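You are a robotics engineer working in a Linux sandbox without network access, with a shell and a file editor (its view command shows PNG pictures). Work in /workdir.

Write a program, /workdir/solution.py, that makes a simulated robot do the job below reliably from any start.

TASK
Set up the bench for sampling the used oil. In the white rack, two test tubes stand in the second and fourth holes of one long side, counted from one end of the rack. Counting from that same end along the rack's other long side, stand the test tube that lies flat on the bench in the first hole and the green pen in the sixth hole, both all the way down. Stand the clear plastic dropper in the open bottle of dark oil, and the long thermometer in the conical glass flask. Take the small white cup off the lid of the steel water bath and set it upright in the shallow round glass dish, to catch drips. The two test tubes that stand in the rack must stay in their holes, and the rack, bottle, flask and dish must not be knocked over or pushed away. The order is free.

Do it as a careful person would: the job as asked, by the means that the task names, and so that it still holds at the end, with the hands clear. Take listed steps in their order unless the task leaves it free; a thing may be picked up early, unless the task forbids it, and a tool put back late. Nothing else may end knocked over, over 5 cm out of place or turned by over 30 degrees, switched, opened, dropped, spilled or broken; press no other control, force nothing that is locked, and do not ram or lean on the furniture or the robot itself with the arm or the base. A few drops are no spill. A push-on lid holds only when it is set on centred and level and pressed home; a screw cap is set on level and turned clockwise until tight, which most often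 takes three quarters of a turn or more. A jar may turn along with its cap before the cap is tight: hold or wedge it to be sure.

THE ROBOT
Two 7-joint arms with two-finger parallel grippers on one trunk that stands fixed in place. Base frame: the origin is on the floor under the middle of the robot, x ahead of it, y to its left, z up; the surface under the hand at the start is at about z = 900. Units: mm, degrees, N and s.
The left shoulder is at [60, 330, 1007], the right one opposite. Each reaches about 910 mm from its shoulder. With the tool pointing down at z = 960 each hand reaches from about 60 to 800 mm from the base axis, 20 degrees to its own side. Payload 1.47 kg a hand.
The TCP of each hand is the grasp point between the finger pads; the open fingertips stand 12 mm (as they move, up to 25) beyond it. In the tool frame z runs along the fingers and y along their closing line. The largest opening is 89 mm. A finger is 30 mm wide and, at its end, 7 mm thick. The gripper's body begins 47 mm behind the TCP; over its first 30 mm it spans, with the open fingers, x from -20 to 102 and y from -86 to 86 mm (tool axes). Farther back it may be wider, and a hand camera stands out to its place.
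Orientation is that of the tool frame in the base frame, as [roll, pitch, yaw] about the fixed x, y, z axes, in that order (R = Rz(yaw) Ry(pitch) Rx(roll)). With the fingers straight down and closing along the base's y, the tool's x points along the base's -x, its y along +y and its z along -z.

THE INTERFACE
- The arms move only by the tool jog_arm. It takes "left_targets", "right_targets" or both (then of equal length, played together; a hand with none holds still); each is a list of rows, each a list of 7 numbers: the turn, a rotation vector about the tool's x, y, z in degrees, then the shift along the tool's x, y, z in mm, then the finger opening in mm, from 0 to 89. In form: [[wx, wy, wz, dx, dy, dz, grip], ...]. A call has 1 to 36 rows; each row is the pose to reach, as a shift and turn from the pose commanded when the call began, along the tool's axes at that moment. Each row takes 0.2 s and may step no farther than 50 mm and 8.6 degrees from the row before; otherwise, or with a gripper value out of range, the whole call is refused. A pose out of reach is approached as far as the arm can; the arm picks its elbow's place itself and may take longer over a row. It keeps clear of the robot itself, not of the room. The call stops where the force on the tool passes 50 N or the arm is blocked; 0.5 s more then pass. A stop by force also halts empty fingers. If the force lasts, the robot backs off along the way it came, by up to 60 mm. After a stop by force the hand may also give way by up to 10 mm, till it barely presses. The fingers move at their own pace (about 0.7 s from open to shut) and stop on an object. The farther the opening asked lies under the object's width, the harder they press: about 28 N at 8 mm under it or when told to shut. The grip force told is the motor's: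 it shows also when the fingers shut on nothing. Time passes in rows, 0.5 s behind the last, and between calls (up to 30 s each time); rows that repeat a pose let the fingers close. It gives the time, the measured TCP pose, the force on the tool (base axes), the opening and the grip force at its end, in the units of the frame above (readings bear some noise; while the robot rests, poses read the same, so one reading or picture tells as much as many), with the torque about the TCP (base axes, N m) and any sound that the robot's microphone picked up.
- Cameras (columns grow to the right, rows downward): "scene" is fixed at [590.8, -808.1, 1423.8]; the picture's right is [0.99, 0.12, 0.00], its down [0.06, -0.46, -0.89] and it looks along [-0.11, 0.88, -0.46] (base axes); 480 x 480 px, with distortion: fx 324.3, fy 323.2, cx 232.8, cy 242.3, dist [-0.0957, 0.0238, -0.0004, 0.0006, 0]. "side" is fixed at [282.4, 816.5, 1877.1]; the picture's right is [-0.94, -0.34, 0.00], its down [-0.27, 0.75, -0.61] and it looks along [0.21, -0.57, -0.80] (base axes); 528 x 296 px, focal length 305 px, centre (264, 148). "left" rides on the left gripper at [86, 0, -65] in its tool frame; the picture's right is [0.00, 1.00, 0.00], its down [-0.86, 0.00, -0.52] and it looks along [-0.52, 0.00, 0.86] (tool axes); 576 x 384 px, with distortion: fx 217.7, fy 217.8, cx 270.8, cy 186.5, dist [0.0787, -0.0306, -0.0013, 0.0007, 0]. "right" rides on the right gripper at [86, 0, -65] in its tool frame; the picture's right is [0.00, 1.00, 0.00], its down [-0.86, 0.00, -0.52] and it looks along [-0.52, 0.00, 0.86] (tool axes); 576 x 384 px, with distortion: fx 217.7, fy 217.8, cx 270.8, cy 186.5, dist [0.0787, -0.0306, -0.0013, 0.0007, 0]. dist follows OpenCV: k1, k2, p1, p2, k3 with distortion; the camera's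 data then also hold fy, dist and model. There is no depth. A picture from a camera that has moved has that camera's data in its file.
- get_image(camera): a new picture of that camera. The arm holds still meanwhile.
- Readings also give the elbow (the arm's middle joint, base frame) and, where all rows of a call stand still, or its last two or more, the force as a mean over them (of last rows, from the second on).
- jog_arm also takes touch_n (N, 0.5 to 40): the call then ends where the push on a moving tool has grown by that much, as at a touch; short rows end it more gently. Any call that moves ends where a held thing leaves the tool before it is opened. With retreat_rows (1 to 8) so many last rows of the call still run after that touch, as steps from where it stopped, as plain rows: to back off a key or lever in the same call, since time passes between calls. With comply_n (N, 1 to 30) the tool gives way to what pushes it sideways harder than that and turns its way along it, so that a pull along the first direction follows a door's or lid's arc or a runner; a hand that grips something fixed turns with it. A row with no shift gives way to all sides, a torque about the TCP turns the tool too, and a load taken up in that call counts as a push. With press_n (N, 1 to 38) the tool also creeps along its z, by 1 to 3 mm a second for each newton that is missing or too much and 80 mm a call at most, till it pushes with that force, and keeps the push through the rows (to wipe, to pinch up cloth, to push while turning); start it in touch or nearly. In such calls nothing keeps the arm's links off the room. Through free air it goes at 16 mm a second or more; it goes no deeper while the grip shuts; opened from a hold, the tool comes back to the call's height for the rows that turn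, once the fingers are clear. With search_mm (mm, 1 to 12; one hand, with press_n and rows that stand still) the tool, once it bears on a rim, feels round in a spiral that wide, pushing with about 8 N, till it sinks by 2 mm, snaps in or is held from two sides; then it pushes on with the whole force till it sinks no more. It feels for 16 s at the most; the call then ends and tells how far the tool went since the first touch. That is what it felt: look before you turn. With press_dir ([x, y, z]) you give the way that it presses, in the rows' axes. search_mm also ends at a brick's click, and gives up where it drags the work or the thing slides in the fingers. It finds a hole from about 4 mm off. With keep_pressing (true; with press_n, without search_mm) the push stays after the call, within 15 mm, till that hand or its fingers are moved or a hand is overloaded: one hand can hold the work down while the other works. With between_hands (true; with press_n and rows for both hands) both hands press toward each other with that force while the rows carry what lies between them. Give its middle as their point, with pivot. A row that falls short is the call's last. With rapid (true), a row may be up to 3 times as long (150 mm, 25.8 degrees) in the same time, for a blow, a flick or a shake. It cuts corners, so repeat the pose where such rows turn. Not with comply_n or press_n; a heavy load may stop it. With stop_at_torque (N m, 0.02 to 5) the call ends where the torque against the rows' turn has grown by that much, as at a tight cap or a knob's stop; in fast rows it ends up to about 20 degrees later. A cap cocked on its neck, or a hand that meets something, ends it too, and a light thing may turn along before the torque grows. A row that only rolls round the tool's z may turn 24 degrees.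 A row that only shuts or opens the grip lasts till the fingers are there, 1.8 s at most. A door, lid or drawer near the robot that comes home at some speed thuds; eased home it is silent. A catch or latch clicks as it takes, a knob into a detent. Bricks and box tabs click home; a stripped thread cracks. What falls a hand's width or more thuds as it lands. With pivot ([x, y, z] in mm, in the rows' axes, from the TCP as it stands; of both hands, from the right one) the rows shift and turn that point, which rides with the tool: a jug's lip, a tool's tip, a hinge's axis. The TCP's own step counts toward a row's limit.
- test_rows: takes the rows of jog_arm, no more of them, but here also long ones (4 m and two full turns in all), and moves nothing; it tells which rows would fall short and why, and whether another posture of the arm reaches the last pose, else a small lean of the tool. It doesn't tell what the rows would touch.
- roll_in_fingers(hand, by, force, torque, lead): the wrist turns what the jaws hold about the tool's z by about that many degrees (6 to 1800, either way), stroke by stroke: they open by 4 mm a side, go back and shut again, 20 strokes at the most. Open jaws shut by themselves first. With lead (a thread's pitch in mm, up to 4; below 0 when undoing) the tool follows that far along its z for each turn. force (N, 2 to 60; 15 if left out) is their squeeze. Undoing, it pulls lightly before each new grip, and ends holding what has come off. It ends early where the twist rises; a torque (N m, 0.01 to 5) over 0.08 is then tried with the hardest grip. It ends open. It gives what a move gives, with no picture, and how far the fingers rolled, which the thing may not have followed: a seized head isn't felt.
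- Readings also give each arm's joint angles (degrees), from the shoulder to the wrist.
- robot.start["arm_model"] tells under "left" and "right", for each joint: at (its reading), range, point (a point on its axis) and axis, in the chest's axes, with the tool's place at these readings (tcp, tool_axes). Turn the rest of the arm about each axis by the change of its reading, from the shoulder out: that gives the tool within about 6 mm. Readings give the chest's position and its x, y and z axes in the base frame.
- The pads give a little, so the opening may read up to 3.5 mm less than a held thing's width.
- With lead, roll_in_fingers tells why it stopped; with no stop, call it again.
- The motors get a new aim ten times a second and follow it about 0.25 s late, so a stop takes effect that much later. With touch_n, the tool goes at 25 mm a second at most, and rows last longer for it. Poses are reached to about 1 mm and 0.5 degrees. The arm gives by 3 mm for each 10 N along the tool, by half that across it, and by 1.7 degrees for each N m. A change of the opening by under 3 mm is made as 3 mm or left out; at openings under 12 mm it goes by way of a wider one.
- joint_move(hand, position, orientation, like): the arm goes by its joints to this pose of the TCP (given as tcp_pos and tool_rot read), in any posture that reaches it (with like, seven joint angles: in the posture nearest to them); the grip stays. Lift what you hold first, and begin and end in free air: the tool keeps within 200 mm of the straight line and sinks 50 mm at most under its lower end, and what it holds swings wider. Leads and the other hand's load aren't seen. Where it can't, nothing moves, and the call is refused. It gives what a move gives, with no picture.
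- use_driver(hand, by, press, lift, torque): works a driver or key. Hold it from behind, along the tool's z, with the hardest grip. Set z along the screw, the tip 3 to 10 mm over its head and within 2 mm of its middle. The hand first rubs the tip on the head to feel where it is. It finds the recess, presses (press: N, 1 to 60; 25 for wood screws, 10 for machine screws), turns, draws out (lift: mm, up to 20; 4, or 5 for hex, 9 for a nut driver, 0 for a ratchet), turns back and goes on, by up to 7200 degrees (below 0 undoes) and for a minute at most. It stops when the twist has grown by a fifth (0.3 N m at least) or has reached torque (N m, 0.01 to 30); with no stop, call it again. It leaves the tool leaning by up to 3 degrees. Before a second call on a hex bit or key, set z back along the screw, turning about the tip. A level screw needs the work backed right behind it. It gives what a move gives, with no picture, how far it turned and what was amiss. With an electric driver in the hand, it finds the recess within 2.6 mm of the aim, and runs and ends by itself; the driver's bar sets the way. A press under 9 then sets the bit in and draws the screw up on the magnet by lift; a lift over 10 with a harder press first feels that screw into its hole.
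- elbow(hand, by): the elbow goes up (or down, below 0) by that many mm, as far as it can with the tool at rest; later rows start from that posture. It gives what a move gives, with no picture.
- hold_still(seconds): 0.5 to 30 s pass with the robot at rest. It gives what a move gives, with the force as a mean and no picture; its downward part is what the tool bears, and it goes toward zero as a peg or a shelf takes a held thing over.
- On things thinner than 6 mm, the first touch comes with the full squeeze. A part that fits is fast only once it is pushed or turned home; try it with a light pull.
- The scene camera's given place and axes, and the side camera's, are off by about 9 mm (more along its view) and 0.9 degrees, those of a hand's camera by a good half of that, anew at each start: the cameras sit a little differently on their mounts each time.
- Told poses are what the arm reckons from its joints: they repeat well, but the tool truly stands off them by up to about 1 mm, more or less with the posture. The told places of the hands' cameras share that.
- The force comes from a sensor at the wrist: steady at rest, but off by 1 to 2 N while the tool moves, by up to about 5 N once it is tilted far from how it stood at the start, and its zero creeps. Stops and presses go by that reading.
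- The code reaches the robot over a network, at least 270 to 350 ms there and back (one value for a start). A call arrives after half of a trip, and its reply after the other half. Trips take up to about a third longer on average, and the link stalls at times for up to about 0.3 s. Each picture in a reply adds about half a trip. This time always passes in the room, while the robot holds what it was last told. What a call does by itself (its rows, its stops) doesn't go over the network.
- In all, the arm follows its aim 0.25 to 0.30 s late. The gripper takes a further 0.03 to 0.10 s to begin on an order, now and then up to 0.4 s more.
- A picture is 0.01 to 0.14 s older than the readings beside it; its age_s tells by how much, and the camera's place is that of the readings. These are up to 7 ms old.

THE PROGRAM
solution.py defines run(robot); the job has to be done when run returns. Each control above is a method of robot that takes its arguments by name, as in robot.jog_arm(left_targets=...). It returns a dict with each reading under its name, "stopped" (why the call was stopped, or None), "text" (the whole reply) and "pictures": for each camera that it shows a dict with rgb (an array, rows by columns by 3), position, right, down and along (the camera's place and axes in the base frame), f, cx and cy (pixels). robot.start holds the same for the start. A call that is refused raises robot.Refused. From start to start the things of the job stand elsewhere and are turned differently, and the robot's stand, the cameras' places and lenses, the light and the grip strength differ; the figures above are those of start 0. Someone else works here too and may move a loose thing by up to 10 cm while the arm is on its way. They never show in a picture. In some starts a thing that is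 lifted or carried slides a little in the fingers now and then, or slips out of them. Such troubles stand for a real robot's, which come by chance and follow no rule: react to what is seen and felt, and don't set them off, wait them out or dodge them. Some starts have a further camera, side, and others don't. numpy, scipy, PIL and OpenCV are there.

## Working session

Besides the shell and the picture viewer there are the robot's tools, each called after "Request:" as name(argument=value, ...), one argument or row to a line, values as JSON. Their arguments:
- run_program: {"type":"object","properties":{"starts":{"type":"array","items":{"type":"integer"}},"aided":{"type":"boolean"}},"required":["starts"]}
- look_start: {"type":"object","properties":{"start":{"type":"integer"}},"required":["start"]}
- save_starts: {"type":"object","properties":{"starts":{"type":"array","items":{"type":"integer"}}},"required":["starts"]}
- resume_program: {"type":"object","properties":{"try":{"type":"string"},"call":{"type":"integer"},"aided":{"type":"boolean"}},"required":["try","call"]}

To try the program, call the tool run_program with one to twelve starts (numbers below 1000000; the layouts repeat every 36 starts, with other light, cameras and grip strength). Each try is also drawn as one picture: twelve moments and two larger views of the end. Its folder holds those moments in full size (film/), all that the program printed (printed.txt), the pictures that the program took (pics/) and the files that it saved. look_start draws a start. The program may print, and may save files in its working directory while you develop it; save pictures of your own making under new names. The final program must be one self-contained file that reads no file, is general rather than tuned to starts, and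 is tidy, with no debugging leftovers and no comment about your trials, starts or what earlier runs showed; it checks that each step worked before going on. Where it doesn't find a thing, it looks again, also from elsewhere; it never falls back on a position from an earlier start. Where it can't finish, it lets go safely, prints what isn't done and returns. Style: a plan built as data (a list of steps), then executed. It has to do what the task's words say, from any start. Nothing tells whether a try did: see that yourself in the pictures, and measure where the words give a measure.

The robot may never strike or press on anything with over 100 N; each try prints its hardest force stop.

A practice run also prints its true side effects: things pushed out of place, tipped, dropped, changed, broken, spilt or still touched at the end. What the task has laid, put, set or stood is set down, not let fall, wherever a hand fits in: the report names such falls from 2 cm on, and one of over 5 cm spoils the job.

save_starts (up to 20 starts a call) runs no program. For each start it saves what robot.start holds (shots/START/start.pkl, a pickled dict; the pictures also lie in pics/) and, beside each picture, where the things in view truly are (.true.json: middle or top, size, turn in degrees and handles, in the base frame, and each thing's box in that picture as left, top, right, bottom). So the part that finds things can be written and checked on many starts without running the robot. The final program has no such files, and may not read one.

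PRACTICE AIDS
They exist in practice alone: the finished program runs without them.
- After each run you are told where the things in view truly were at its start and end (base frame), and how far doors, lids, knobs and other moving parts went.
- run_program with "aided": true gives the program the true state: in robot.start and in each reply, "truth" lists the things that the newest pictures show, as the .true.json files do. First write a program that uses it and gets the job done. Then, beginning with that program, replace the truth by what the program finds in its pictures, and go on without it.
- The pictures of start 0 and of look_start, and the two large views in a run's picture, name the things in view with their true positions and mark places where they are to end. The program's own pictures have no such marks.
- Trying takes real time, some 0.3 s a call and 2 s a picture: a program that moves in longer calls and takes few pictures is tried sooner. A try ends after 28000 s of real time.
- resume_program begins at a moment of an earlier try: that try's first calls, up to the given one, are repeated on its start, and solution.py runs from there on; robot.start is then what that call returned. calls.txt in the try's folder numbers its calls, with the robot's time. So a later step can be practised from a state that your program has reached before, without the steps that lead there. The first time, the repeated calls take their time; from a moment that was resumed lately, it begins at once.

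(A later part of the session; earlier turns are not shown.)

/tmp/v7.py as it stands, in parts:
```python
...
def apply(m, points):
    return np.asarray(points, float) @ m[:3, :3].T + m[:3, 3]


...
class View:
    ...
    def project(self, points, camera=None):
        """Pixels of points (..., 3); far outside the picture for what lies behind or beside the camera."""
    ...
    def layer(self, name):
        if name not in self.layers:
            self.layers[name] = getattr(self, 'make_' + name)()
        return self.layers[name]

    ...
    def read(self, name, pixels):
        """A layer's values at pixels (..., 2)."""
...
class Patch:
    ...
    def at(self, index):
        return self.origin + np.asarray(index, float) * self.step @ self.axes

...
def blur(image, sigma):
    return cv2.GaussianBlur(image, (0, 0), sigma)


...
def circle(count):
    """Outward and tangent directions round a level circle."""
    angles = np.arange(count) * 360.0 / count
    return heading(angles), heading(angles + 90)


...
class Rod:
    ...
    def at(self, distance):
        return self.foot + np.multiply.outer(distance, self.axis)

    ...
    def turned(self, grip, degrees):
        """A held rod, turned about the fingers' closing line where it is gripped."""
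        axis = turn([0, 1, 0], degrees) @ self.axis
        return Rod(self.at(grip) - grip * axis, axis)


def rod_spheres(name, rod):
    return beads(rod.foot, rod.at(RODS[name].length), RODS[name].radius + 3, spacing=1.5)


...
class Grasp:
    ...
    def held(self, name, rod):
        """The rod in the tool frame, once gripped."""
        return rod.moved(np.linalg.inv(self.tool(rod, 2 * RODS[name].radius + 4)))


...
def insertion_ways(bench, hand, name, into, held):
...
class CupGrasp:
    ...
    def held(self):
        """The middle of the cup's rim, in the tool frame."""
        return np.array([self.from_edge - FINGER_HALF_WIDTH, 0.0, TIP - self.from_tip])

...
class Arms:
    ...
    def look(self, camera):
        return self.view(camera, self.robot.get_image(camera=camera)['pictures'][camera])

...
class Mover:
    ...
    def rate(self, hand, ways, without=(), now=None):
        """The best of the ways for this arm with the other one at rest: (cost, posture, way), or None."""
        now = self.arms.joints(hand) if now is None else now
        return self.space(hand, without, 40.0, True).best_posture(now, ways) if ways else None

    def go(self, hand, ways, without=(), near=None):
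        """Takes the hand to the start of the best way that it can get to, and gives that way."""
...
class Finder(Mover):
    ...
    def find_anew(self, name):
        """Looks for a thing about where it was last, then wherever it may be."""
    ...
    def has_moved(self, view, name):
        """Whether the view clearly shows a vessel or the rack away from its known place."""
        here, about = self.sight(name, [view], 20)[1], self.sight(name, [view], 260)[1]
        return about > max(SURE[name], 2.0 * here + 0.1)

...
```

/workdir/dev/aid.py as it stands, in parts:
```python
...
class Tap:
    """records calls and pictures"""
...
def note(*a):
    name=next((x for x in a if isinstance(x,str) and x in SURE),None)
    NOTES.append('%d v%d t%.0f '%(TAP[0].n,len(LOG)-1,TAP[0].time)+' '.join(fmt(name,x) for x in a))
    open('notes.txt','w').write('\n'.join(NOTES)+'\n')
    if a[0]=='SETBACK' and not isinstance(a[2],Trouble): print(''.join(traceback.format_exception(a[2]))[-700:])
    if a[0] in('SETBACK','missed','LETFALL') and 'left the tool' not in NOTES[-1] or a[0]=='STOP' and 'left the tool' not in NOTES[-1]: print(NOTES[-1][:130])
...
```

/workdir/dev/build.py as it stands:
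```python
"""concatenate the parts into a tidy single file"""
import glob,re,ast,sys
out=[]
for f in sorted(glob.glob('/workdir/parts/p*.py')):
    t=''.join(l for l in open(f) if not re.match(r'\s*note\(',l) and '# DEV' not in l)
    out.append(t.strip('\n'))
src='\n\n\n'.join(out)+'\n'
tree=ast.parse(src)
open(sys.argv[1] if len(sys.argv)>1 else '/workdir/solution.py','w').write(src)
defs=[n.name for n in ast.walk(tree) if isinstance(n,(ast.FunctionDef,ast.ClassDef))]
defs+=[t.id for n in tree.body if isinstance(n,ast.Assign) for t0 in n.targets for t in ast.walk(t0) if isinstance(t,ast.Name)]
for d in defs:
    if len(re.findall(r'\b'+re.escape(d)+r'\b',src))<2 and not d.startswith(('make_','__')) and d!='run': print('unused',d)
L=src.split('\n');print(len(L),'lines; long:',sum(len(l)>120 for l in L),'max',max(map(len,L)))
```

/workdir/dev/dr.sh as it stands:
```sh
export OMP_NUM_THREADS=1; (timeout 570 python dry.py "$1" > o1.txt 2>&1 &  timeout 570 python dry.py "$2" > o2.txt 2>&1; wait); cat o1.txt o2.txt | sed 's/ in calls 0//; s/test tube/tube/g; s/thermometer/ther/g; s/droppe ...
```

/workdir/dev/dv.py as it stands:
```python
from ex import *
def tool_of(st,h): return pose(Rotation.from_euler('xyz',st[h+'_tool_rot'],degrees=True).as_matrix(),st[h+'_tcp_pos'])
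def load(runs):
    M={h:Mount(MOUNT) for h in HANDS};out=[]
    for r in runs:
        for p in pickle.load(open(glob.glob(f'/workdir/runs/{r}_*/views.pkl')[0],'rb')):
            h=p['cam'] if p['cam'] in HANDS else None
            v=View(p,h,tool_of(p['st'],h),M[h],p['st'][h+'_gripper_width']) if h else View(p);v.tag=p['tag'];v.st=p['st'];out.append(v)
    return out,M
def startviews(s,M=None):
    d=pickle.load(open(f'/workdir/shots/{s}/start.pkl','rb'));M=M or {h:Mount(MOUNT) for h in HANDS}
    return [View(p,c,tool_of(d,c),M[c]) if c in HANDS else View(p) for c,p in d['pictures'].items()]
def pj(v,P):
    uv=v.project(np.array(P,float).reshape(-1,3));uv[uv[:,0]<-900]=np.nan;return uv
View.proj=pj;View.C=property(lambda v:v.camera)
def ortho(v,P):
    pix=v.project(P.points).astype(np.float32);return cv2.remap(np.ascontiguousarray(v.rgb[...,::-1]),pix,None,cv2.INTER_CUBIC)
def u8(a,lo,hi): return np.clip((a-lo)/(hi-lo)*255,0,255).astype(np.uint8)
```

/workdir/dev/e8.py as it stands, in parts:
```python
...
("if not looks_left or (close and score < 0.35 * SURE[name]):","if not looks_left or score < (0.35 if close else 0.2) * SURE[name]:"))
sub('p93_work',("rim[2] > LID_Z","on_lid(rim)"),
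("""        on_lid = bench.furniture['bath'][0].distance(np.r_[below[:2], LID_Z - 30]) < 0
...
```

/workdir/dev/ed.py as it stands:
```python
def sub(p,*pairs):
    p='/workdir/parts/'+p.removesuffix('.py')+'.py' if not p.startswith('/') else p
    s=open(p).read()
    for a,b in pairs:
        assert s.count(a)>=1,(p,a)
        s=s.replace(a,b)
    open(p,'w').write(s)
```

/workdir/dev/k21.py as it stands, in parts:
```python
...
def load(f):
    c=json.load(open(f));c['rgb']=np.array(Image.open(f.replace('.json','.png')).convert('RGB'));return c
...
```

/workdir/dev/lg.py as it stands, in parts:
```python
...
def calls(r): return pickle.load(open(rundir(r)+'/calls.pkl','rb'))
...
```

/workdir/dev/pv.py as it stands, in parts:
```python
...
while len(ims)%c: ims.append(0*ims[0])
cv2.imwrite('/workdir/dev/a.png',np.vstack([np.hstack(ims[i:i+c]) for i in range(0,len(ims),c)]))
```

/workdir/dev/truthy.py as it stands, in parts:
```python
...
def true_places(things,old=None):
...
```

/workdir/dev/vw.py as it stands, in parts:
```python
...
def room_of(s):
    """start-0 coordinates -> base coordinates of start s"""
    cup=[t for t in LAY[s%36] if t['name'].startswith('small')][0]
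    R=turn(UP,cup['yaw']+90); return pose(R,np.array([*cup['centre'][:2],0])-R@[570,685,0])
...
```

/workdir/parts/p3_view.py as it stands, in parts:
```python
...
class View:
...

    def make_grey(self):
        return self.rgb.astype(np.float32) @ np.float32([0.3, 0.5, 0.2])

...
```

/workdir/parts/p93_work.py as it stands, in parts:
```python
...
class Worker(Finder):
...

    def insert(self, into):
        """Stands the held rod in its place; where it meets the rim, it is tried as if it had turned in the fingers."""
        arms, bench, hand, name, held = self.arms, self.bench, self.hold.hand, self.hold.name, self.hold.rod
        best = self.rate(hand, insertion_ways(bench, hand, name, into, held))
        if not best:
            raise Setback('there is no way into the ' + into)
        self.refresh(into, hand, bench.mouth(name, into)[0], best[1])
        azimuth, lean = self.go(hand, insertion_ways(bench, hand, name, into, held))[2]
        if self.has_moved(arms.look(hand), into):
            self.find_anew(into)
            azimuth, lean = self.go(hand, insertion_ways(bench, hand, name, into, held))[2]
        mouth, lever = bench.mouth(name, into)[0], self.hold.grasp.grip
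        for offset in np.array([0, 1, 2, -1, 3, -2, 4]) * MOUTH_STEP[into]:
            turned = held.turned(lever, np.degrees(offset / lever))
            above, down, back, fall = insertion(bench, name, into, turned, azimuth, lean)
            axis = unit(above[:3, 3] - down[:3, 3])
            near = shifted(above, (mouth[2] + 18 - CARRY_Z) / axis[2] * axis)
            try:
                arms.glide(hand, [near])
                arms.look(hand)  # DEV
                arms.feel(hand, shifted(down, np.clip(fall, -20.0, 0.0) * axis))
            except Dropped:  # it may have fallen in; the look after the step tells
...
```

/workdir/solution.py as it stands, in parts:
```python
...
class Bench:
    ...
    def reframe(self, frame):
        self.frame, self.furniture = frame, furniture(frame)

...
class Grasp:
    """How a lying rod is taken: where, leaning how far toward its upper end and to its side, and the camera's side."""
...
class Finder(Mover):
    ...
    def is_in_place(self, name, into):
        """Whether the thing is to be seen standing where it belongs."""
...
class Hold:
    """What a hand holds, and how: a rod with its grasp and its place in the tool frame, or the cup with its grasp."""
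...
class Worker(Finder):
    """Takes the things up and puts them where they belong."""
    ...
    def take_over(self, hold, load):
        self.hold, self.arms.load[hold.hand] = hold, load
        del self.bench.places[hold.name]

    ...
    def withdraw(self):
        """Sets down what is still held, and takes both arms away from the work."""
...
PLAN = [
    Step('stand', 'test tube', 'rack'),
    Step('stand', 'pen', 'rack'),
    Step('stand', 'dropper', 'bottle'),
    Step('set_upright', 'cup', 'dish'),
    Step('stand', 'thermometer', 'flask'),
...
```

View /workdir/runs/039_start574/pics/347_right.png

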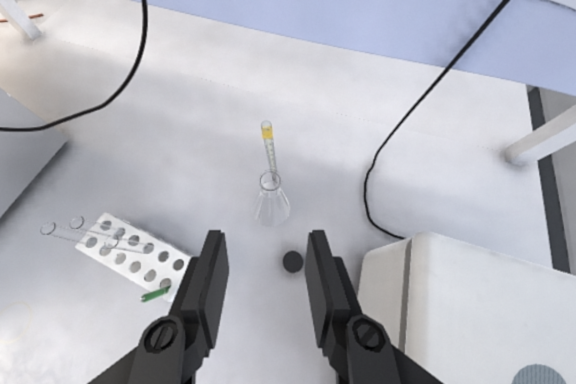

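```bash
cd /workdir/dev; cat > /tmp/e1.py <<'E'
import sys;sys.path.insert(0,'/workdir/dev')
from ed import sub
sub('p3_view',("""    def make_grey(self):""","""    def make_red(self):
        return blur(self.layer('colour') @ np.float32([1, -1, 0]), 1.5)

    def make_grey(self):"""))
s=open('/workdir/parts/p83_rods.py').read().rstrip('\n')
s+='''


def turn_in_fingers(view, held, grip):
    """By how many degrees the held thermometer has plainly turned in the fingers, as told by its red bulb."""
    turns = np.arange(-8.0, 40.1, 0.25)
    bulbs = np.array([held.turned(grip, degrees).at(7.0) for degrees in turns])
    pixels = view.project(apply(view.tool, bulbs[:, None] + np.outer(np.arange(-6.0, 6.1), [0, 1, 0])))
    around = pixels + 6.0 * circle(8)[0][:, None, None, :2]
    redness = (view.read('red', pixels) - view.read('red', around).max(0)).max(1)
    degrees = float(turns[redness.argmax()])
    note('bulb', degrees, redness.max())
    return degrees if redness.max() > 0.075 and abs(degrees) > 2.0 else 0.0
'''
open('/workdir/parts/p83_rods.py','w').write(s)
sub('p93_work',('''    def insert(self, into):
''','''    def line_up(self, into):
        """Brings the held rod over its place, also if that has been moved or the rod has turned: azimuth and lean."""
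        arms, hold, gripped = self.arms, self.hold, self.hold.rod
        way = self.go(hold.hand, insertion_ways(self.bench, hold.hand, hold.name, into, hold.rod))
        for _ in range(2):
            view, foot = arms.look(hold.hand), hold.rod.foot
            if hold.name == 'thermometer':  # so long that a small turn takes it past the flask's rim unfelt
                hold.rod = gripped.turned(hold.grasp.grip, turn_in_fingers(view, gripped, hold.grasp.grip))
                arms.load[hold.hand] = rod_spheres(hold.name, hold.rod)
            if self.has_moved(view, into):
                self.find_anew(into)
            elif np.linalg.norm(hold.rod.foot - foot) < 5:
                break
            way = self.go(hold.hand, insertion_ways(self.bench, hold.hand, hold.name, into, hold.rod))
        return way[2]

    def insert(self, into):
'''),
('''        arms, bench, hand, name, held = self.arms, self.bench, self.hold.hand, self.hold.name, self.hold.rod
        best = self.rate(hand, insertion_ways(bench, hand, name, into, held))
''','''        arms, bench, hand, name = self.arms, self.bench, self.hold.hand, self.hold.name
        best = self.rate(hand, insertion_ways(bench, hand, name, into, self.hold.rod))
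'''),
('''        azimuth, lean = self.go(hand, insertion_ways(bench, hand, name, into, held))[2]
        if self.has_moved(arms.look(hand), into):
            self.find_anew(into)
            azimuth, lean = self.go(hand, insertion_ways(bench, hand, name, into, held))[2]
''','''        azimuth, lean = self.line_up(into)
'''),
("turned = held.turned(lever,","turned = self.hold.rod.turned(lever,"))
E
python /tmp/e1.py; cd /workdir; python dev/build.py /tmp/v8.py; grep -n "def best_posture" -A32 parts/p2_space.py; cat dev/aid.py | head -80
```

```text
2507 lines; long: 0 max 120
211:    def best_posture(self, now, ways, shunned=()):
212-        """Of ways (cost, corners, ...) the cheapest that the arm can track: (cost, first posture, way), or None."""
213-        best = None
214-        for way in sorted(ways, key=lambda w: w[0]):
215-            if best is not None and way[0] + 8 > best[0]:
216-                break
217-            corners = way[1]
218-            q = postures(self.hand, corners[0], 7.0)
219-            q = q[joint_margin(q) > 4]
220-            for bad in shunned:
221-                q = q[np.abs(q - bad).max(1) > 20]
222-            if not len(q):
223-                continue
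224-            cost = way[0] + posture_cost(q, now)
225-            keep = np.argsort(cost)[:40]
226-            q, cost = q[keep], cost[keep]
227-            room, margin = self.link_gap(q), joint_margin(q)
228-            keep = np.argsort(cost + tightness(room, margin))[:14]
229-            keep = keep[room[keep] > LINK_ROOM]
230-            if not len(keep) or (best is not None and (cost + tightness(room, margin))[keep].min() > best[0]):
231-                continue
232-            q, cost, room, margin = q[keep], cost[keep], room[keep], margin[keep]
233-            if len(corners) > 1:
234-                track, ok = follow(self.hand, q, along(corners, 40.0, 10.0)[1:])
235-                room = np.minimum(room, self.link_gap(track).reshape(len(q), -1).min(1))
236-                margin = np.where(ok, np.minimum(margin, joint_margin(track).min(1)), -1.0)
237-            cost = np.where((room > LINK_ROOM) & (margin > 3), cost + tightness(room, margin), np.inf)
238-            if np.isfinite(cost.min()) and (best is None or cost.min() < best[0]):
239-                best = float(cost.min()), q[cost.argmin()], way
240-        return best
241-
242-
243-def sweep(change):
from truthy import *
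import lib,traceback
class Tap:
    """records calls and pictures"""
    def __init__(s,robot):
        s.robot=robot;s.start=robot.start;s.Refused=robot.Refused;s.calls=[];s.truth=robot.start.get('truth');s.n=0;s.time=0
    def __getattr__(s,n):
        def f(**k):
            t=time.time();h=W and W[0].hold;drop=False
            if h and h.name in DROP and n in('jog_arm','joint_move') and 'touch_n' not in k:
                DROP[h.name]-=1
                if DROP[h.name]<=0:
                    del DROP[h.name];drop=True;key=h.hand+'_targets'
                    if key in k: k[key]=k[key][:int(RNG.integers(1,len(k[key])+1))]
            try:
                r=getattr(s.robot,n)(**k)
                if drop:
                    z=r[h.hand+'_tcp_pos'];wd=r[h.hand+'_gripper_width']
                    s.robot.jog_arm(**{h.hand+'_targets':[[0,0,0,0,0,0,wd+22]]*4});r=s.robot.jog_arm(**{h.hand+'_targets':[[0,0,0,0,0,0,0]]*6})
                    r['stopped']='the held thing left the tool';lib.note('LETFALL',h.name,str(z),str([(t['centre'],t.get('yaw'),t.get('tilt')) for t in r.get('truth',[]) if NAMES.get(t['name'],t['name'])==h.name and (h.name!='test tube' or abs(t['centre'][2]-979)>1)]))
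            except s.robot.Refused as e: s.calls.append((n,k,{'refused':str(e)},None,0));lib.note('refused',n,str(e)[:40]);raise
            s.truth=r.get('truth',s.truth);s.n+=1;s.time=r.get('time',s.time)
            s.calls.append((n,k,{a:b for a,b in r.items() if a not in('pictures','truth')},r.get('truth'),time.time()-t))
            if r.get('stopped') and 'as was asked' not in r['stopped']: lib.note('STOP',r['stopped'][:160])
            return r
        return f
def start_no(): return int(os.getcwd().split('start')[-1])
LOG=[];NOTES=[];TAP=[];DROP={};RNG=np.random.default_rng(start_no() if 'start' in os.getcwd() else 0)
_view=Arms.view
def view(self,camera,picture):
    v=_view(self,camera,picture);tap=TAP[0]
    LOG.append(dict(picture=picture,hand=v.hand,tool=v.tool,opening=v.opening,load=v.load,truth=tap.truth,call=tap.n,joints={h:self.joints(h) for h in HANDS},hold=bool(W) and W[0].hold and dict(name=W[0].hold.name,grasp=W[0].hold.grasp,rod=W[0].hold.rod),tag=' '.join(f.name for f in traceback.extract_stack()[-7:-2])));return v
Arms.view=view
W=[];_init=Worker.__init__
def init(s,r): _init(s,r);W.append(s)
Worker.__init__=init
def fmt(name,x):
    T=true_places(TAP[0].truth or LAY[start_no()%36]) if name else {}
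    if isinstance(x,Rack):
        t=true_places(LAY[start_no()%36])['rack'];return 'e%.1f'%max(np.linalg.norm(x.hole(k,False)-t.hole(k,False)) for k in(1,6))
    if isinstance(x,Rod):
        if name not in T: return 'e?'
        b=T[name];d=middle_of(name,x)-middle_of(name,b);return 'e%.0f,%.1f,%.0fd'%(d@b.axis,d@np.cross(UP,b.axis),wrap(bearing(x.axis)-bearing(b.axis)))
    if isinstance(x,np.ndarray): return 'e%.1f'%np.linalg.norm((x-T[name])[:2]) if name in T else 'e?'
    if isinstance(x,Grasp): return 'g%.0f p%.0f%s%s'%(x.grip,x.pitch,' cf'*x.camera_at_foot,' r%.0f'%x.roll if x.roll else '')
    if isinstance(x,CupGrasp): return '%d%s'%(x.tilt,{15:'',5:'c',0:'e'}[x.from_edge])
    if isinstance(x,float): return '%.2f'%x if abs(x)<1 else '%.1f'%x
    return str(x)
def note(*a):
    name=next((x for x in a if isinstance(x,str) and x in SURE),None)
    NOTES.append('%d v%d t%.0f '%(TAP[0].n,len(LOG)-1,TAP[0].time)+' '.join(fmt(name,x) for x in a))
    open('notes.txt','w').write('\n'.join(NOTES)+'\n')
    if a[0]=='SETBACK' and not isinstance(a[2],Trouble): print(''.join(traceback.format_exception(a[2]))[-700:])
    if a[0] in('SETBACK','missed','LETFALL') and 'left the tool' not in NOTES[-1] or a[0]=='STOP' and 'left the tool' not in NOTES[-1]: print(NOTES[-1][:130])
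lib.note=note
class loud(suppress):
    def __exit__(s,t,v,tb):
        if t and not issubclass(t,Trouble): print(''.join(traceback.format_exception(v))[-700:])
        return super().__exit__(t,v,tb)
lib.suppress=loud
def run(robot):
    tap=Tap(robot);TAP[:]=[tap];W.clear();LOG.clear();NOTES.clear();t0=time.time()
    try: lib.run(tap)
    finally:
        pickle.dump(LOG,open('views.pkl','wb'));pickle.dump(tap.calls,open('calls.pkl','wb'))
        if W: pickle.dump({h:W[0].arms.mounts[h].change for h in HANDS},open('mounts.pkl','wb'))
        print('real',round(time.time()-t0),'in calls',round(sum(c[4] for c in tap.calls)))
```

```bash
cd /workdir/dev; M=q G='bulb|SETB|follow' bash dr.sh "[34,3]" "[14,22]"; echo; cd ..; python dev/build.py; python dev/unused.py; cp solution.py dev/bak/solution_v8.py; diff dev/bak/solution_v7.py solution.py
```

```text
 34|real 30 in calls 1|[bulb 20.5 0.0055271536] ['v36', 't357']|
 3|real 35|[bulb 23.2 0.0035124253] ['v38', 't328']|
 14|real 46|[bulb 26.5 0.0083760135] ['v37', 't303']|
 22|real 75 in calls 1|[bulb 26.2 0.0025334153] ['v41', 't414']|
2507 lines; long: 0 max 120
undefined set()
attrs never read set()
511a512,514
>     def make_red(self):
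>         return blur(self.layer('colour') @ np.float32([1, -1, 0]), 1.5)
> 
1735a1739,1749
> def turn_in_fingers(view, held, grip):
>     """By how many degrees the held thermometer has plainly turned in the fingers, as told by its red bulb."""
>     turns = np.arange(-8.0, 40.1, 0.25)
>     bulbs = np.array([held.turned(grip, degrees).at(7.0) for degrees in turns])
>     pixels = view.project(apply(view.tool, bulbs[:, None] + np.outer(np.arange(-6.0, 6.1), [0, 1, 0])))
>     around = pixels + 6.0 * circle(8)[0][:, None, None, :2]
>     redness = (view.read('red', pixels) - view.read('red', around).max(0)).max(1)
>     degrees = float(turns[redness.argmax()])
>     return degrees if redness.max() > 0.075 and abs(degrees) > 2.0 else 0.0
> 
> 
2230a2245,2260
>     def line_up(self, into):
>         """Brings the held rod over its place, also if that has been moved or the rod has turned: azimuth and lean."""
>         arms, hold, gripped = self.arms, self.hold, self.hold.rod
>         way = self.go(hold.hand, insertion_ways(self.bench, hold.hand, hold.name, into, hold.rod))
>         for _ in range(2):
>             view, foot = arms.look(hold.hand), hold.rod.foot
>             if hold.name == 'thermometer':  # so long that a small turn takes it past the flask's rim unfelt
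>                 hold.rod = gripped.turned(hold.grasp.grip, turn_in_fingers(view, gripped, hold.grasp.grip))
>                 arms.load[hold.hand] = rod_spheres(hold.name, hold.rod)
>             if self.has_moved(view, into):
>                 self.find_anew(into)
>             elif np.linalg.norm(hold.rod.foot - foot) < 5:
>                 break
>             way = self.go(hold.hand, insertion_ways(self.bench, hold.hand, hold.name, into, hold.rod))
>         return way[2]
> 
2233,2234c2263,2264
<         arms, bench, hand, name, held = self.arms, self.bench, self.hold.hand, self.hold.name, self.hold.rod
<         best = self.rate(hand, insertion_ways(bench, hand, name, into, held))
---
>         arms, bench, hand, name = self.arms, self.bench, self.hold.hand, self.hold.name
>         best = self.rate(hand, insertion_ways(bench, hand, name, into, self.hold.rod))
2238,2241c2268
<         azimuth, lean = self.go(hand, insertion_ways(bench, hand, name, into, held))[2]
<         if self.has_moved(arms.look(hand), into):
<             self.find_anew(into)
<             azimuth, lean = self.go(hand, insertion_ways(bench, hand, name, into, held))[2]
---
>         azimuth, lean = self.line_up(into)
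2244c2271
<             turned = held.turned(lever, np.degrees(offset / lever))
---
>             turned = self.hold.rod.turned(lever, np.degrees(offset / lever))
```

Request:
run_program(
  starts=[574],
)

```text
start 574: the program ran to its end; ended at 563 s after 298 calls; force stops 0; side effects: none; picture: runs/040_start574/film.png
truly, at the start (base frame, mm): pen middle [519.0, -49.0, 905.0], turned -164.0 degrees; rk top [647.0, 48.0, 904.0], turned -97.0 degrees; dropper middle [371.0, -101.0, 907.0], turned 5.0 degrees; used engine oil bottle middle [353.0, -174.0, 966.0], turned -35.0 degrees; lab thermometer middle [293.0, 141.0, 905.0], turned 81.0 degrees; conical flask middle [856.0, -57.0, 972.0], turned 175.0 degrees; test tube middle [535.0, 226.0, 908.0], turned -107.0 degrees; rk top [666.0, 198.0, 904.0], turned -97.0 degrees; small white cup middle [520.0, 835.0, 1198.0], turned -90.0 degrees; petri dish middle [388.0, 305.0, 907.0], turned -96.0 degrees; test tube middle [691.0, 168.0, 979.0], turned 137.0 degrees; test tube middle [683.0, 108.0, 979.0], turned 137.0 degrees; centrifuge lid middle [679.0, -380.0, 1076.0], turned to -0.0 degrees (shut 0.0, open 100.0); warming bath return hose middle [623.0, 530.0, 1283.0]; centrifuge speed knob middle [530.0, -410.0, 932.0], turned to 0.0 degrees (shut 0.0, open 270.0)
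truly, at the end (base frame, mm): pen middle [639.0, 45.0, 975.0], turned 28.0 degrees; rk top [647.0, 48.0, 904.0], turned -97.0 degrees; dropper middle [351.0, -171.0, 981.0], turned -59.0 degrees; used engine oil bottle middle [353.0, -174.0, 966.0], turned -35.0 degrees; lab thermometer middle [845.0, -58.0, 1054.0], turned -169.0 degrees; conical flask middle [856.0, -57.0, 972.0], turned 175.0 degrees; test tube middle [661.0, 200.0, 979.0], turned 156.0 degrees; rk top [666.0, 198.0, 904.0], turned -97.0 degrees; small white cup middle [388.0, 303.0, 915.0], turned -79.0 degrees; petri dish middle [388.0, 305.0, 907.0], turned -96.0 degrees; test tube middle [691.0, 168.0, 979.0], turned 137.0 degrees; test tube middle [683.0, 108.0, 979.0], turned 137.0 degrees
truly, parts that move: centrifuge lid turns from 0 (shut) to 100 (open) degrees: -0 at the start, -0 to -0 on the way, -0 at the end; centrifuge speed knob turns from 0 (shut) to 270 (open) degrees: 0 at the start, 0 to 0 on the way, 0 at the end; centrifuge power button slides from 0 (shut) to 2 (open) mm: -0 at the start, -0 to -0 on the way, -0 at the end; warming bath socket flap turns from 0 (shut) to 115 (open) degrees: 28.3 at the start, 28.3 to 28.3 on the way, 28.3 at the end; spare socket flap turns from 0 (shut) to 115 (open) degrees: -0 at the start, -0 to -0 on the way, -0 at the end; warming bath switch turns from -10 (shut) to 10 (open) degrees: 10 at the start, 10 to 10 on the way, 10 at the end; warming bath temperature knob turns from 0 (shut) to 270 (open) degrees: 98 at the start, 98 to 98 on the way, 98 at the end; rotameter valve turns from 0 (shut) to 270 (open) degrees: 0 at the start, 0 to 0 on the way, 0 at the end
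```

```bash
cd /workdir; python - <<'E'
for r in ('039','040'):
    L=[l.split() for l in open(f'runs/{r}_start574/calls.txt') if l[0].isdigit()]
    print(''.join({'jog_arm':'j','joint_move':'m','get_image':'I'}.get(x[3],'?') for x in L))
E
ls runs/040_start574/pics | grep png | tail -7; python - <<'E'
import cv2,glob,numpy as np
fs=sorted(glob.glob('/workdir/runs/040_start574/pics/*.png'))[-4:]
ims=[cv2.imread(f) for f in fs]
cv2.imwrite('/workdir/dev/a.png',np.vstack([np.hstack(ims[:2]),np.hstack(ims[2:])]))
E
```

```text
mmmmmmmmmmmmImmmImmmImmImmmImmmmmImmImmmmmmImmmmImmImmmmImmImmmmmmmImmmmmmmmmmImmmmImmmImmmmImmmmmImmmmmIjmmmmmIjIjjjjmmmImmmmIjjjjmmmImmmmmmmmmmmImmmmmIjmmmIjIjjjjmmmmImmmmmIjjjjmmmmmmIjmmmmmmmmmmmmIjIjjjjmmmmmmImmmIjjjjjmmImmmmmIjmmIjIjjjjmmmmmmImIjjjjmmIjmmmmmmmmmmmmmIjIjjjjmmmmImmmmmmmIjjjjjmmmmmmImmmmm
mmmmmmmmmmmmImmmImmmImmImmmImmmmmImmImmmmmmImmmmImmImmmmImmImmmmmmmImmmmmmmmmmImmmmImmImmmmIjmmmmmIjIjjjjmmmImmmmIjjjjmmmImmmmImmmmmmmmmmmImmmmmIjmmmIjIjjjjmmmmImmmmIjjjjmmmmIjmmmmmmmmmmmIjIjjjjmmmmmmImmmIjjjjjmmImmmmmIjmmIjIjjjjmmmmmImIjjjjmmIjmmmmmmmmmmmmmmIjIjjjjmmmmmImmmmmmmIjjjjjmmmmmmmImmmmm
276_left.png
284_left.png
301_right.png
303_right.png
314_right.png
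322_right.png
336_right.png
```

View /workdir/dev/a.png

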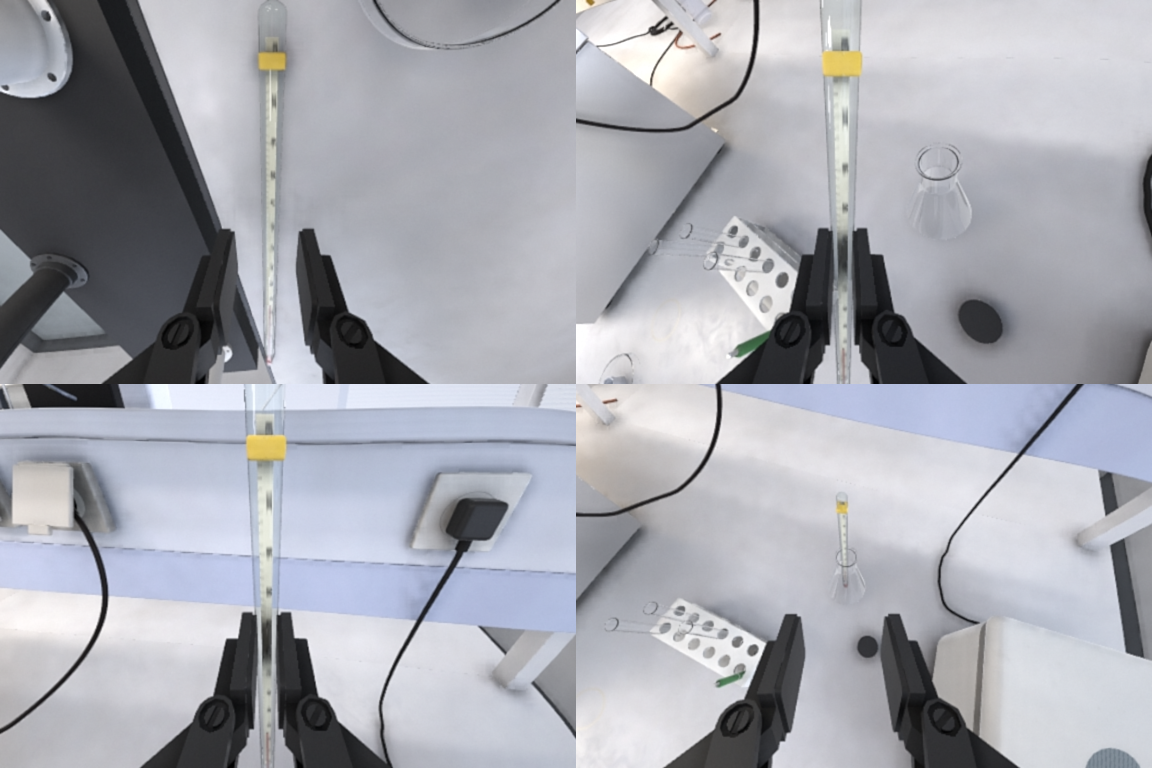

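```bash
cd /workdir/dev; ls -t *.py *.txt | head -40 | tr '\n' ' '; echo; grep -l "resume\|robot.start\[" *.py *.txt | tr '\n' ' '; cat truthy.py | head -60; cat lib.py; sed -n 276,293p ../runs/039_start574/calls.txt; head -3 ../runs/039_start574/calls.txt
```

```text
o2.txt o1.txt k26.py k25.py k24.py k23.py k22.py k21.py stub_mouth.txt k20.py stub_ther.txt dry2.py k19.py k18.py k17.py k16.py xp.py k15.py k14.py k13.py stub_push.txt k12.py k11.py k10.py k9.py k8.py k7.py k6.py k5.py k4.py k3.py k2.py k1.py z7.py tv.py z6.py z5.py z4.py z2.py z3.py 
ex.py from dv import *
NAMES={'pen':'pen','dropper':'dropper','lab thermometer':'thermometer','used engine oil bottle':'bottle','conical flask':'flask','petri dish':'dish','small white cup':'cup','test tube rack':'rack'}
def tdir(t):
    return heading(t['yaw'])*np.cos(np.radians(t['tilt']))+UP*np.sin(np.radians(t['tilt']))
def true_rod(name,t):
    d=tdir(t)*(1 if name in('test tube','thermometer') else -1)
    return Rod(np.array(t['centre'])-d*RODS[name].length/2,d)
def true_places(things,old=None):
    P=dict(old or {});rk=[np.array(t['top']) for t in things if t['name']=='rk'];st=[]
    for t in things:
        n=NAMES.get(t['name'])
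        if t['name']=='test tube':
            if abs(t['tilt'])<45 : n='test tube'
            else: st.append(np.array(t['centre']))
        if n in RODS: P[n]=true_rod(n,t)
        elif n in VESSELS: P[n]=np.r_[t['centre'][:2],VESSELS[n].rim_z]
        elif n=='cup': P[n]=np.r_[t['centre'][:2],t['foot_top_z'][1]]
    if len(rk)==2 and len(st)>=2 and 'rack' not in P:
        mid=(rk[0]+rk[1])/2;u=unit(rk[1]-rk[0]);m=np.mean(st[:2],0)
        if (m-mid)@u>0: u=-u
        n=np.cross(UP,u);side=int(np.sign((m-mid)@n))
        P['rack']=Rack(pose(turn(UP,bearing(u)),np.r_[(mid+16*side*n)[:2],HOLE_LEVEL]),side)
    return P
def true_bench(s):
    b=Bench(room_of(s));b.places=true_places(LAY[s%36]);b.unseen=[];return b
import glob,os,sys,pickle,json,time
for _f in sorted(glob.glob('/workdir/parts/p*.py')):
    exec(compile(open(_f).read(),_f,'exec'))
np.set_printoptions(precision=2,suppress=True,linewidth=200)
def note(*a): pass
276 553.1 s jog_arm
277 555.1 s jog_arm
278 557.5 s jog_arm
279 561.1 s joint_move
280 562.6 s joint_move
281 564.0 s joint_move
282 565.5 s joint_move
283 565.9 s get_image
284 568.4 s joint_move
285 570.0 s joint_move
286 571.6 s joint_move
287 573.3 s joint_move
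288 574.9 s joint_move
289 576.5 s joint_move
290 578.1 s joint_move
291 578.5 s get_image
292 580.3 s jog_arm
293 588.3 s jog_arm
1 4.7 s joint_move
2 6.4 s joint_move
3 7.9 s joint_move
```

```bash
cd /workdir/dev; grep -n "def room_of" -A8 dv.py; grep -n "LAY" dv.py | head -3; cat stub_mouth.txt; ls ../shots | tr '\n' ' ' | cut -c1-600
```

```text
import sys
sys.path.insert(0,'/workdir/dev')
import aid,lib
from aid import run
lib.PLAN[:]=[p for p in lib.PLAN if p.thing in('pen','dropper','thermometer')]
todo={'pen','dropper','thermometer'}
_hm=lib.Worker.has_moved
def hm(s,view,name):
    if s.hold and s.hold.name in todo:
        todo.discard(s.hold.name);aid.DROP[s.hold.name]=1
    return _hm(s,view,name)
lib.Worker.has_moved=hm
0 1 10 12 13 14 15 16 17 18 19 2 20 21 22 23 24 25 26 27 28 29 3 30 31 32 33 34 35 4 5 6 7 8 9 
```

Request:
save_starts(
  starts=[574],
)

```text
shots/574: start.pkl, pics/000_scene.true.json, pics/000_right.true.json, pics/000_left.true.json, pics/000_side.true.json
```

```bash
cd /workdir/dev; grep -n "room_of" *.py | head -3; grep -n "def room_of" -A8 *.py | head -20; cat > stub_turn.txt <<'E'
import sys,pickle
sys.path.insert(0,'/workdir/dev')
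import aid,lib
from truthy import *
def run(robot):
    now=robot.start
    tap=aid.Tap(robot);aid.TAP[:]=[tap];aid.start_no=lambda:574
    tap.start=pickle.load(open('/workdir/shots/574/start.pkl','rb'))
    w=lib.Worker(tap);a=w.arms;b=w.bench;a.readings=now;a.opening={'left':44.,'right':0.}
    b.reframe(room_of(34));b.unseen=[];b.places=true_places(LAY[34])
    print(b.places['flask'],b.places['thermometer'])
    for st in lib.PLAN[:4]: b.places.pop(st.thing);b.stood[st.thing]=st.into
    g=lib.Grasp(195,0);held=g.held('thermometer',b.places['thermometer'])
    w.take_over(lib.Hold('right','thermometer',g,held),lib.rod_spheres('thermometer',held))
    w.insert('flask');print(w.is_in_place('thermometer','flask'));w.withdraw()
    print('\n'.join(aid.NOTES))
E
cp stub_turn.txt ../solution.py; python -c "
from truthy import *
print(true_places(LAY[34])['flask'],room_of(34))"
```

```text
c3.py:5:    vs,M=calibrated(r);F=room_of(startno(r))
c5.py:2:vs,M=calibrated('12.392');F=room_of(32)
col.py:5:        views=w.get_bearings();e=np.linalg.inv(room_of(start_no()))@w.bench.frame;r=w.bench.places['rack']
vw.py:3:def room_of(s):
vw.py-4-    """start-0 coordinates -> base coordinates of start s"""
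vw.py-5-    cup=[t for t in LAY[s%36] if t['name'].startswith('small')][0]
vw.py-6-    R=turn(UP,cup['yaw']+90); return pose(R,np.array([*cup['centre'][:2],0])-R@[570,685,0])
vw.py-7-class V:
vw.py-8-    def __init__(s,c,room=None):
vw.py-9-        s.rgb=c['rgb'];s.C=pose(np.stack([c['right'],c['down'],c['along']],1),c['position'])
vw.py-10-        if room is not None: s.C=np.linalg.inv(room)@s.C
vw.py-11-        s.K=np.array([[c['f'],0,c['cx']],[0,c.get('fy',c['f']),c['cy']],[0,0,1]]);s.d=np.array(c.get('dist',np.zeros(5)),float)
[ 856.  -57. 1045.] [[  1.   0.   0. -50.]
 [  0.   1.   0. 150.]
 [  0.   0.   1.   0.]
 [  0.   0.   0.   1.]]
```

Request:
resume_program(
  try="039_start574",
  call=282,
)

```text
start 574: the program ran to its end; ended at 627 s after 31 calls; force stops 0; side effects: none; picture: runs/042_start574/film.png
truly, at the start (base frame, mm): pen middle [519.0, -49.0, 905.0], turned -164.0 degrees; rk top [647.0, 48.0, 904.0], turned -97.0 degrees; dropper middle [371.0, -101.0, 907.0], turned 5.0 degrees; used engine oil bottle middle [353.0, -174.0, 966.0], turned -35.0 degrees; lab thermometer middle [293.0, 141.0, 905.0], turned 81.0 degrees; conical flask middle [856.0, -57.0, 972.0], turned 175.0 degrees; test tube middle [535.0, 226.0, 908.0], turned -107.0 degrees; rk top [666.0, 198.0, 904.0], turned -97.0 degrees; small white cup middle [520.0, 835.0, 1198.0], turned -90.0 degrees; petri dish middle [388.0, 305.0, 907.0], turned -96.0 degrees; test tube middle [691.0, 168.0, 979.0], turned 137.0 degrees; test tube middle [683.0, 108.0, 979.0], turned 137.0 degrees; centrifuge lid middle [679.0, -380.0, 1076.0], turned to -0.0 degrees (shut 0.0, open 100.0); warming bath return hose middle [623.0, 530.0, 1283.0];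 centrifuge speed knob middle [530.0, -410.0, 932.0], turned to 0.0 degrees (shut 0.0, open 270.0)
truly, at the end (base frame, mm): pen middle [639.0, 45.0, 974.0], turned 25.0 degrees; rk top [647.0, 48.0, 904.0], turned -97.0 degrees; dropper middle [351.0, -171.0, 981.0], turned -58.0 degrees; used engine oil bottle middle [353.0, -174.0, 966.0], turned -35.0 degrees; lab thermometer middle [847.0, -51.0, 1054.0], turned 144.0 degrees; conical flask middle [856.0, -57.0, 972.0], turned 175.0 degrees; test tube middle [667.0, 200.0, 979.0], turned 16.0 degrees; rk top [666.0, 198.0, 904.0], turned -97.0 degrees; small white cup middle [385.0, 304.0, 915.0], turned -77.0 degrees; petri dish middle [389.0, 305.0, 907.0], turned -96.0 degrees; test tube middle [691.0, 168.0, 979.0], turned 137.0 degrees; test tube middle [683.0, 108.0, 979.0], turned 137.0 degrees
truly, parts that move: centrifuge lid turns from 0 (shut) to 100 (open) degrees: -0 at the start, -0 to -0 on the way, -0 at the end; centrifuge speed knob turns from 0 (shut) to 270 (open) degrees: 0 at the start, 0 to 0 on the way, 0 at the end; centrifuge power button slides from 0 (shut) to 2 (open) mm: -0 at the start, -0 to -0 on the way, -0 at the end; warming bath socket flap turns from 0 (shut) to 115 (open) degrees: 28.3 at the start, 28.3 to 28.3 on the way, 28.3 at the end; spare socket flap turns from 0 (shut) to 115 (open) degrees: -0 at the start, -0 to -0 on the way, -0 at the end; warming bath switch turns from -10 (shut) to 10 (open) degrees: 10 at the start, 10 to 10 on the way, 10 at the end; warming bath temperature knob turns from 0 (shut) to 270 (open) degrees: 98 at the start, 98 to 98 on the way, 98 at the end; rotameter valve turns from 0 (shut) to 270 (open) degrees: 0 at the start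, 0 to 0 on the way, 0 at the end
[ 856.  -57. 1045.] Rod(foot=array([269.53,  -7.15, 905.  ]), axis=array([0.16, 0.99, 0.  ]))
True
2 v4 t569 stands flask e2.1 0.52 2.1
10 v5 t582 bulb 13.5 0.21716142
10 v5 t582 over flask 0.00 0.01
14 v6 t588 bulb 13.5 0.18943521
14 v6 t588 over flask 0.18 0.18
18 v7 t604 left to go thermometer 0.00 2.4
26 v8 t616 in place thermometer 0.64
```

```bash
cd /workdir; cp dev/bak/solution_v8.py solution.py; rm -rf dev/bak/ctx14_v8; cp -r parts dev/bak/ctx14_v8; head -20 solution.py; df -h /workdir | tail -1
```

```text
"""Sets up the bench for sampling the used oil.

The job is PLAN, at the end of this file. The hands' cameras find the bench and the things on it; each step then
takes its thing, carries it round all that is known to be in the way, feels it down into its place, and looks
whether it stands there. After a setback the thing is looked for again and the step is tried anew.
"""
import warnings
from contextlib import suppress
from copy import copy
from dataclasses import dataclass
from functools import lru_cache
from itertools import product

import cv2
import numpy as np
from scipy import ndimage
from scipy.optimize import least_squares
from scipy.spatial.transform import Rotation


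/dev/vda        252G  8.6G   73G  11% /
```

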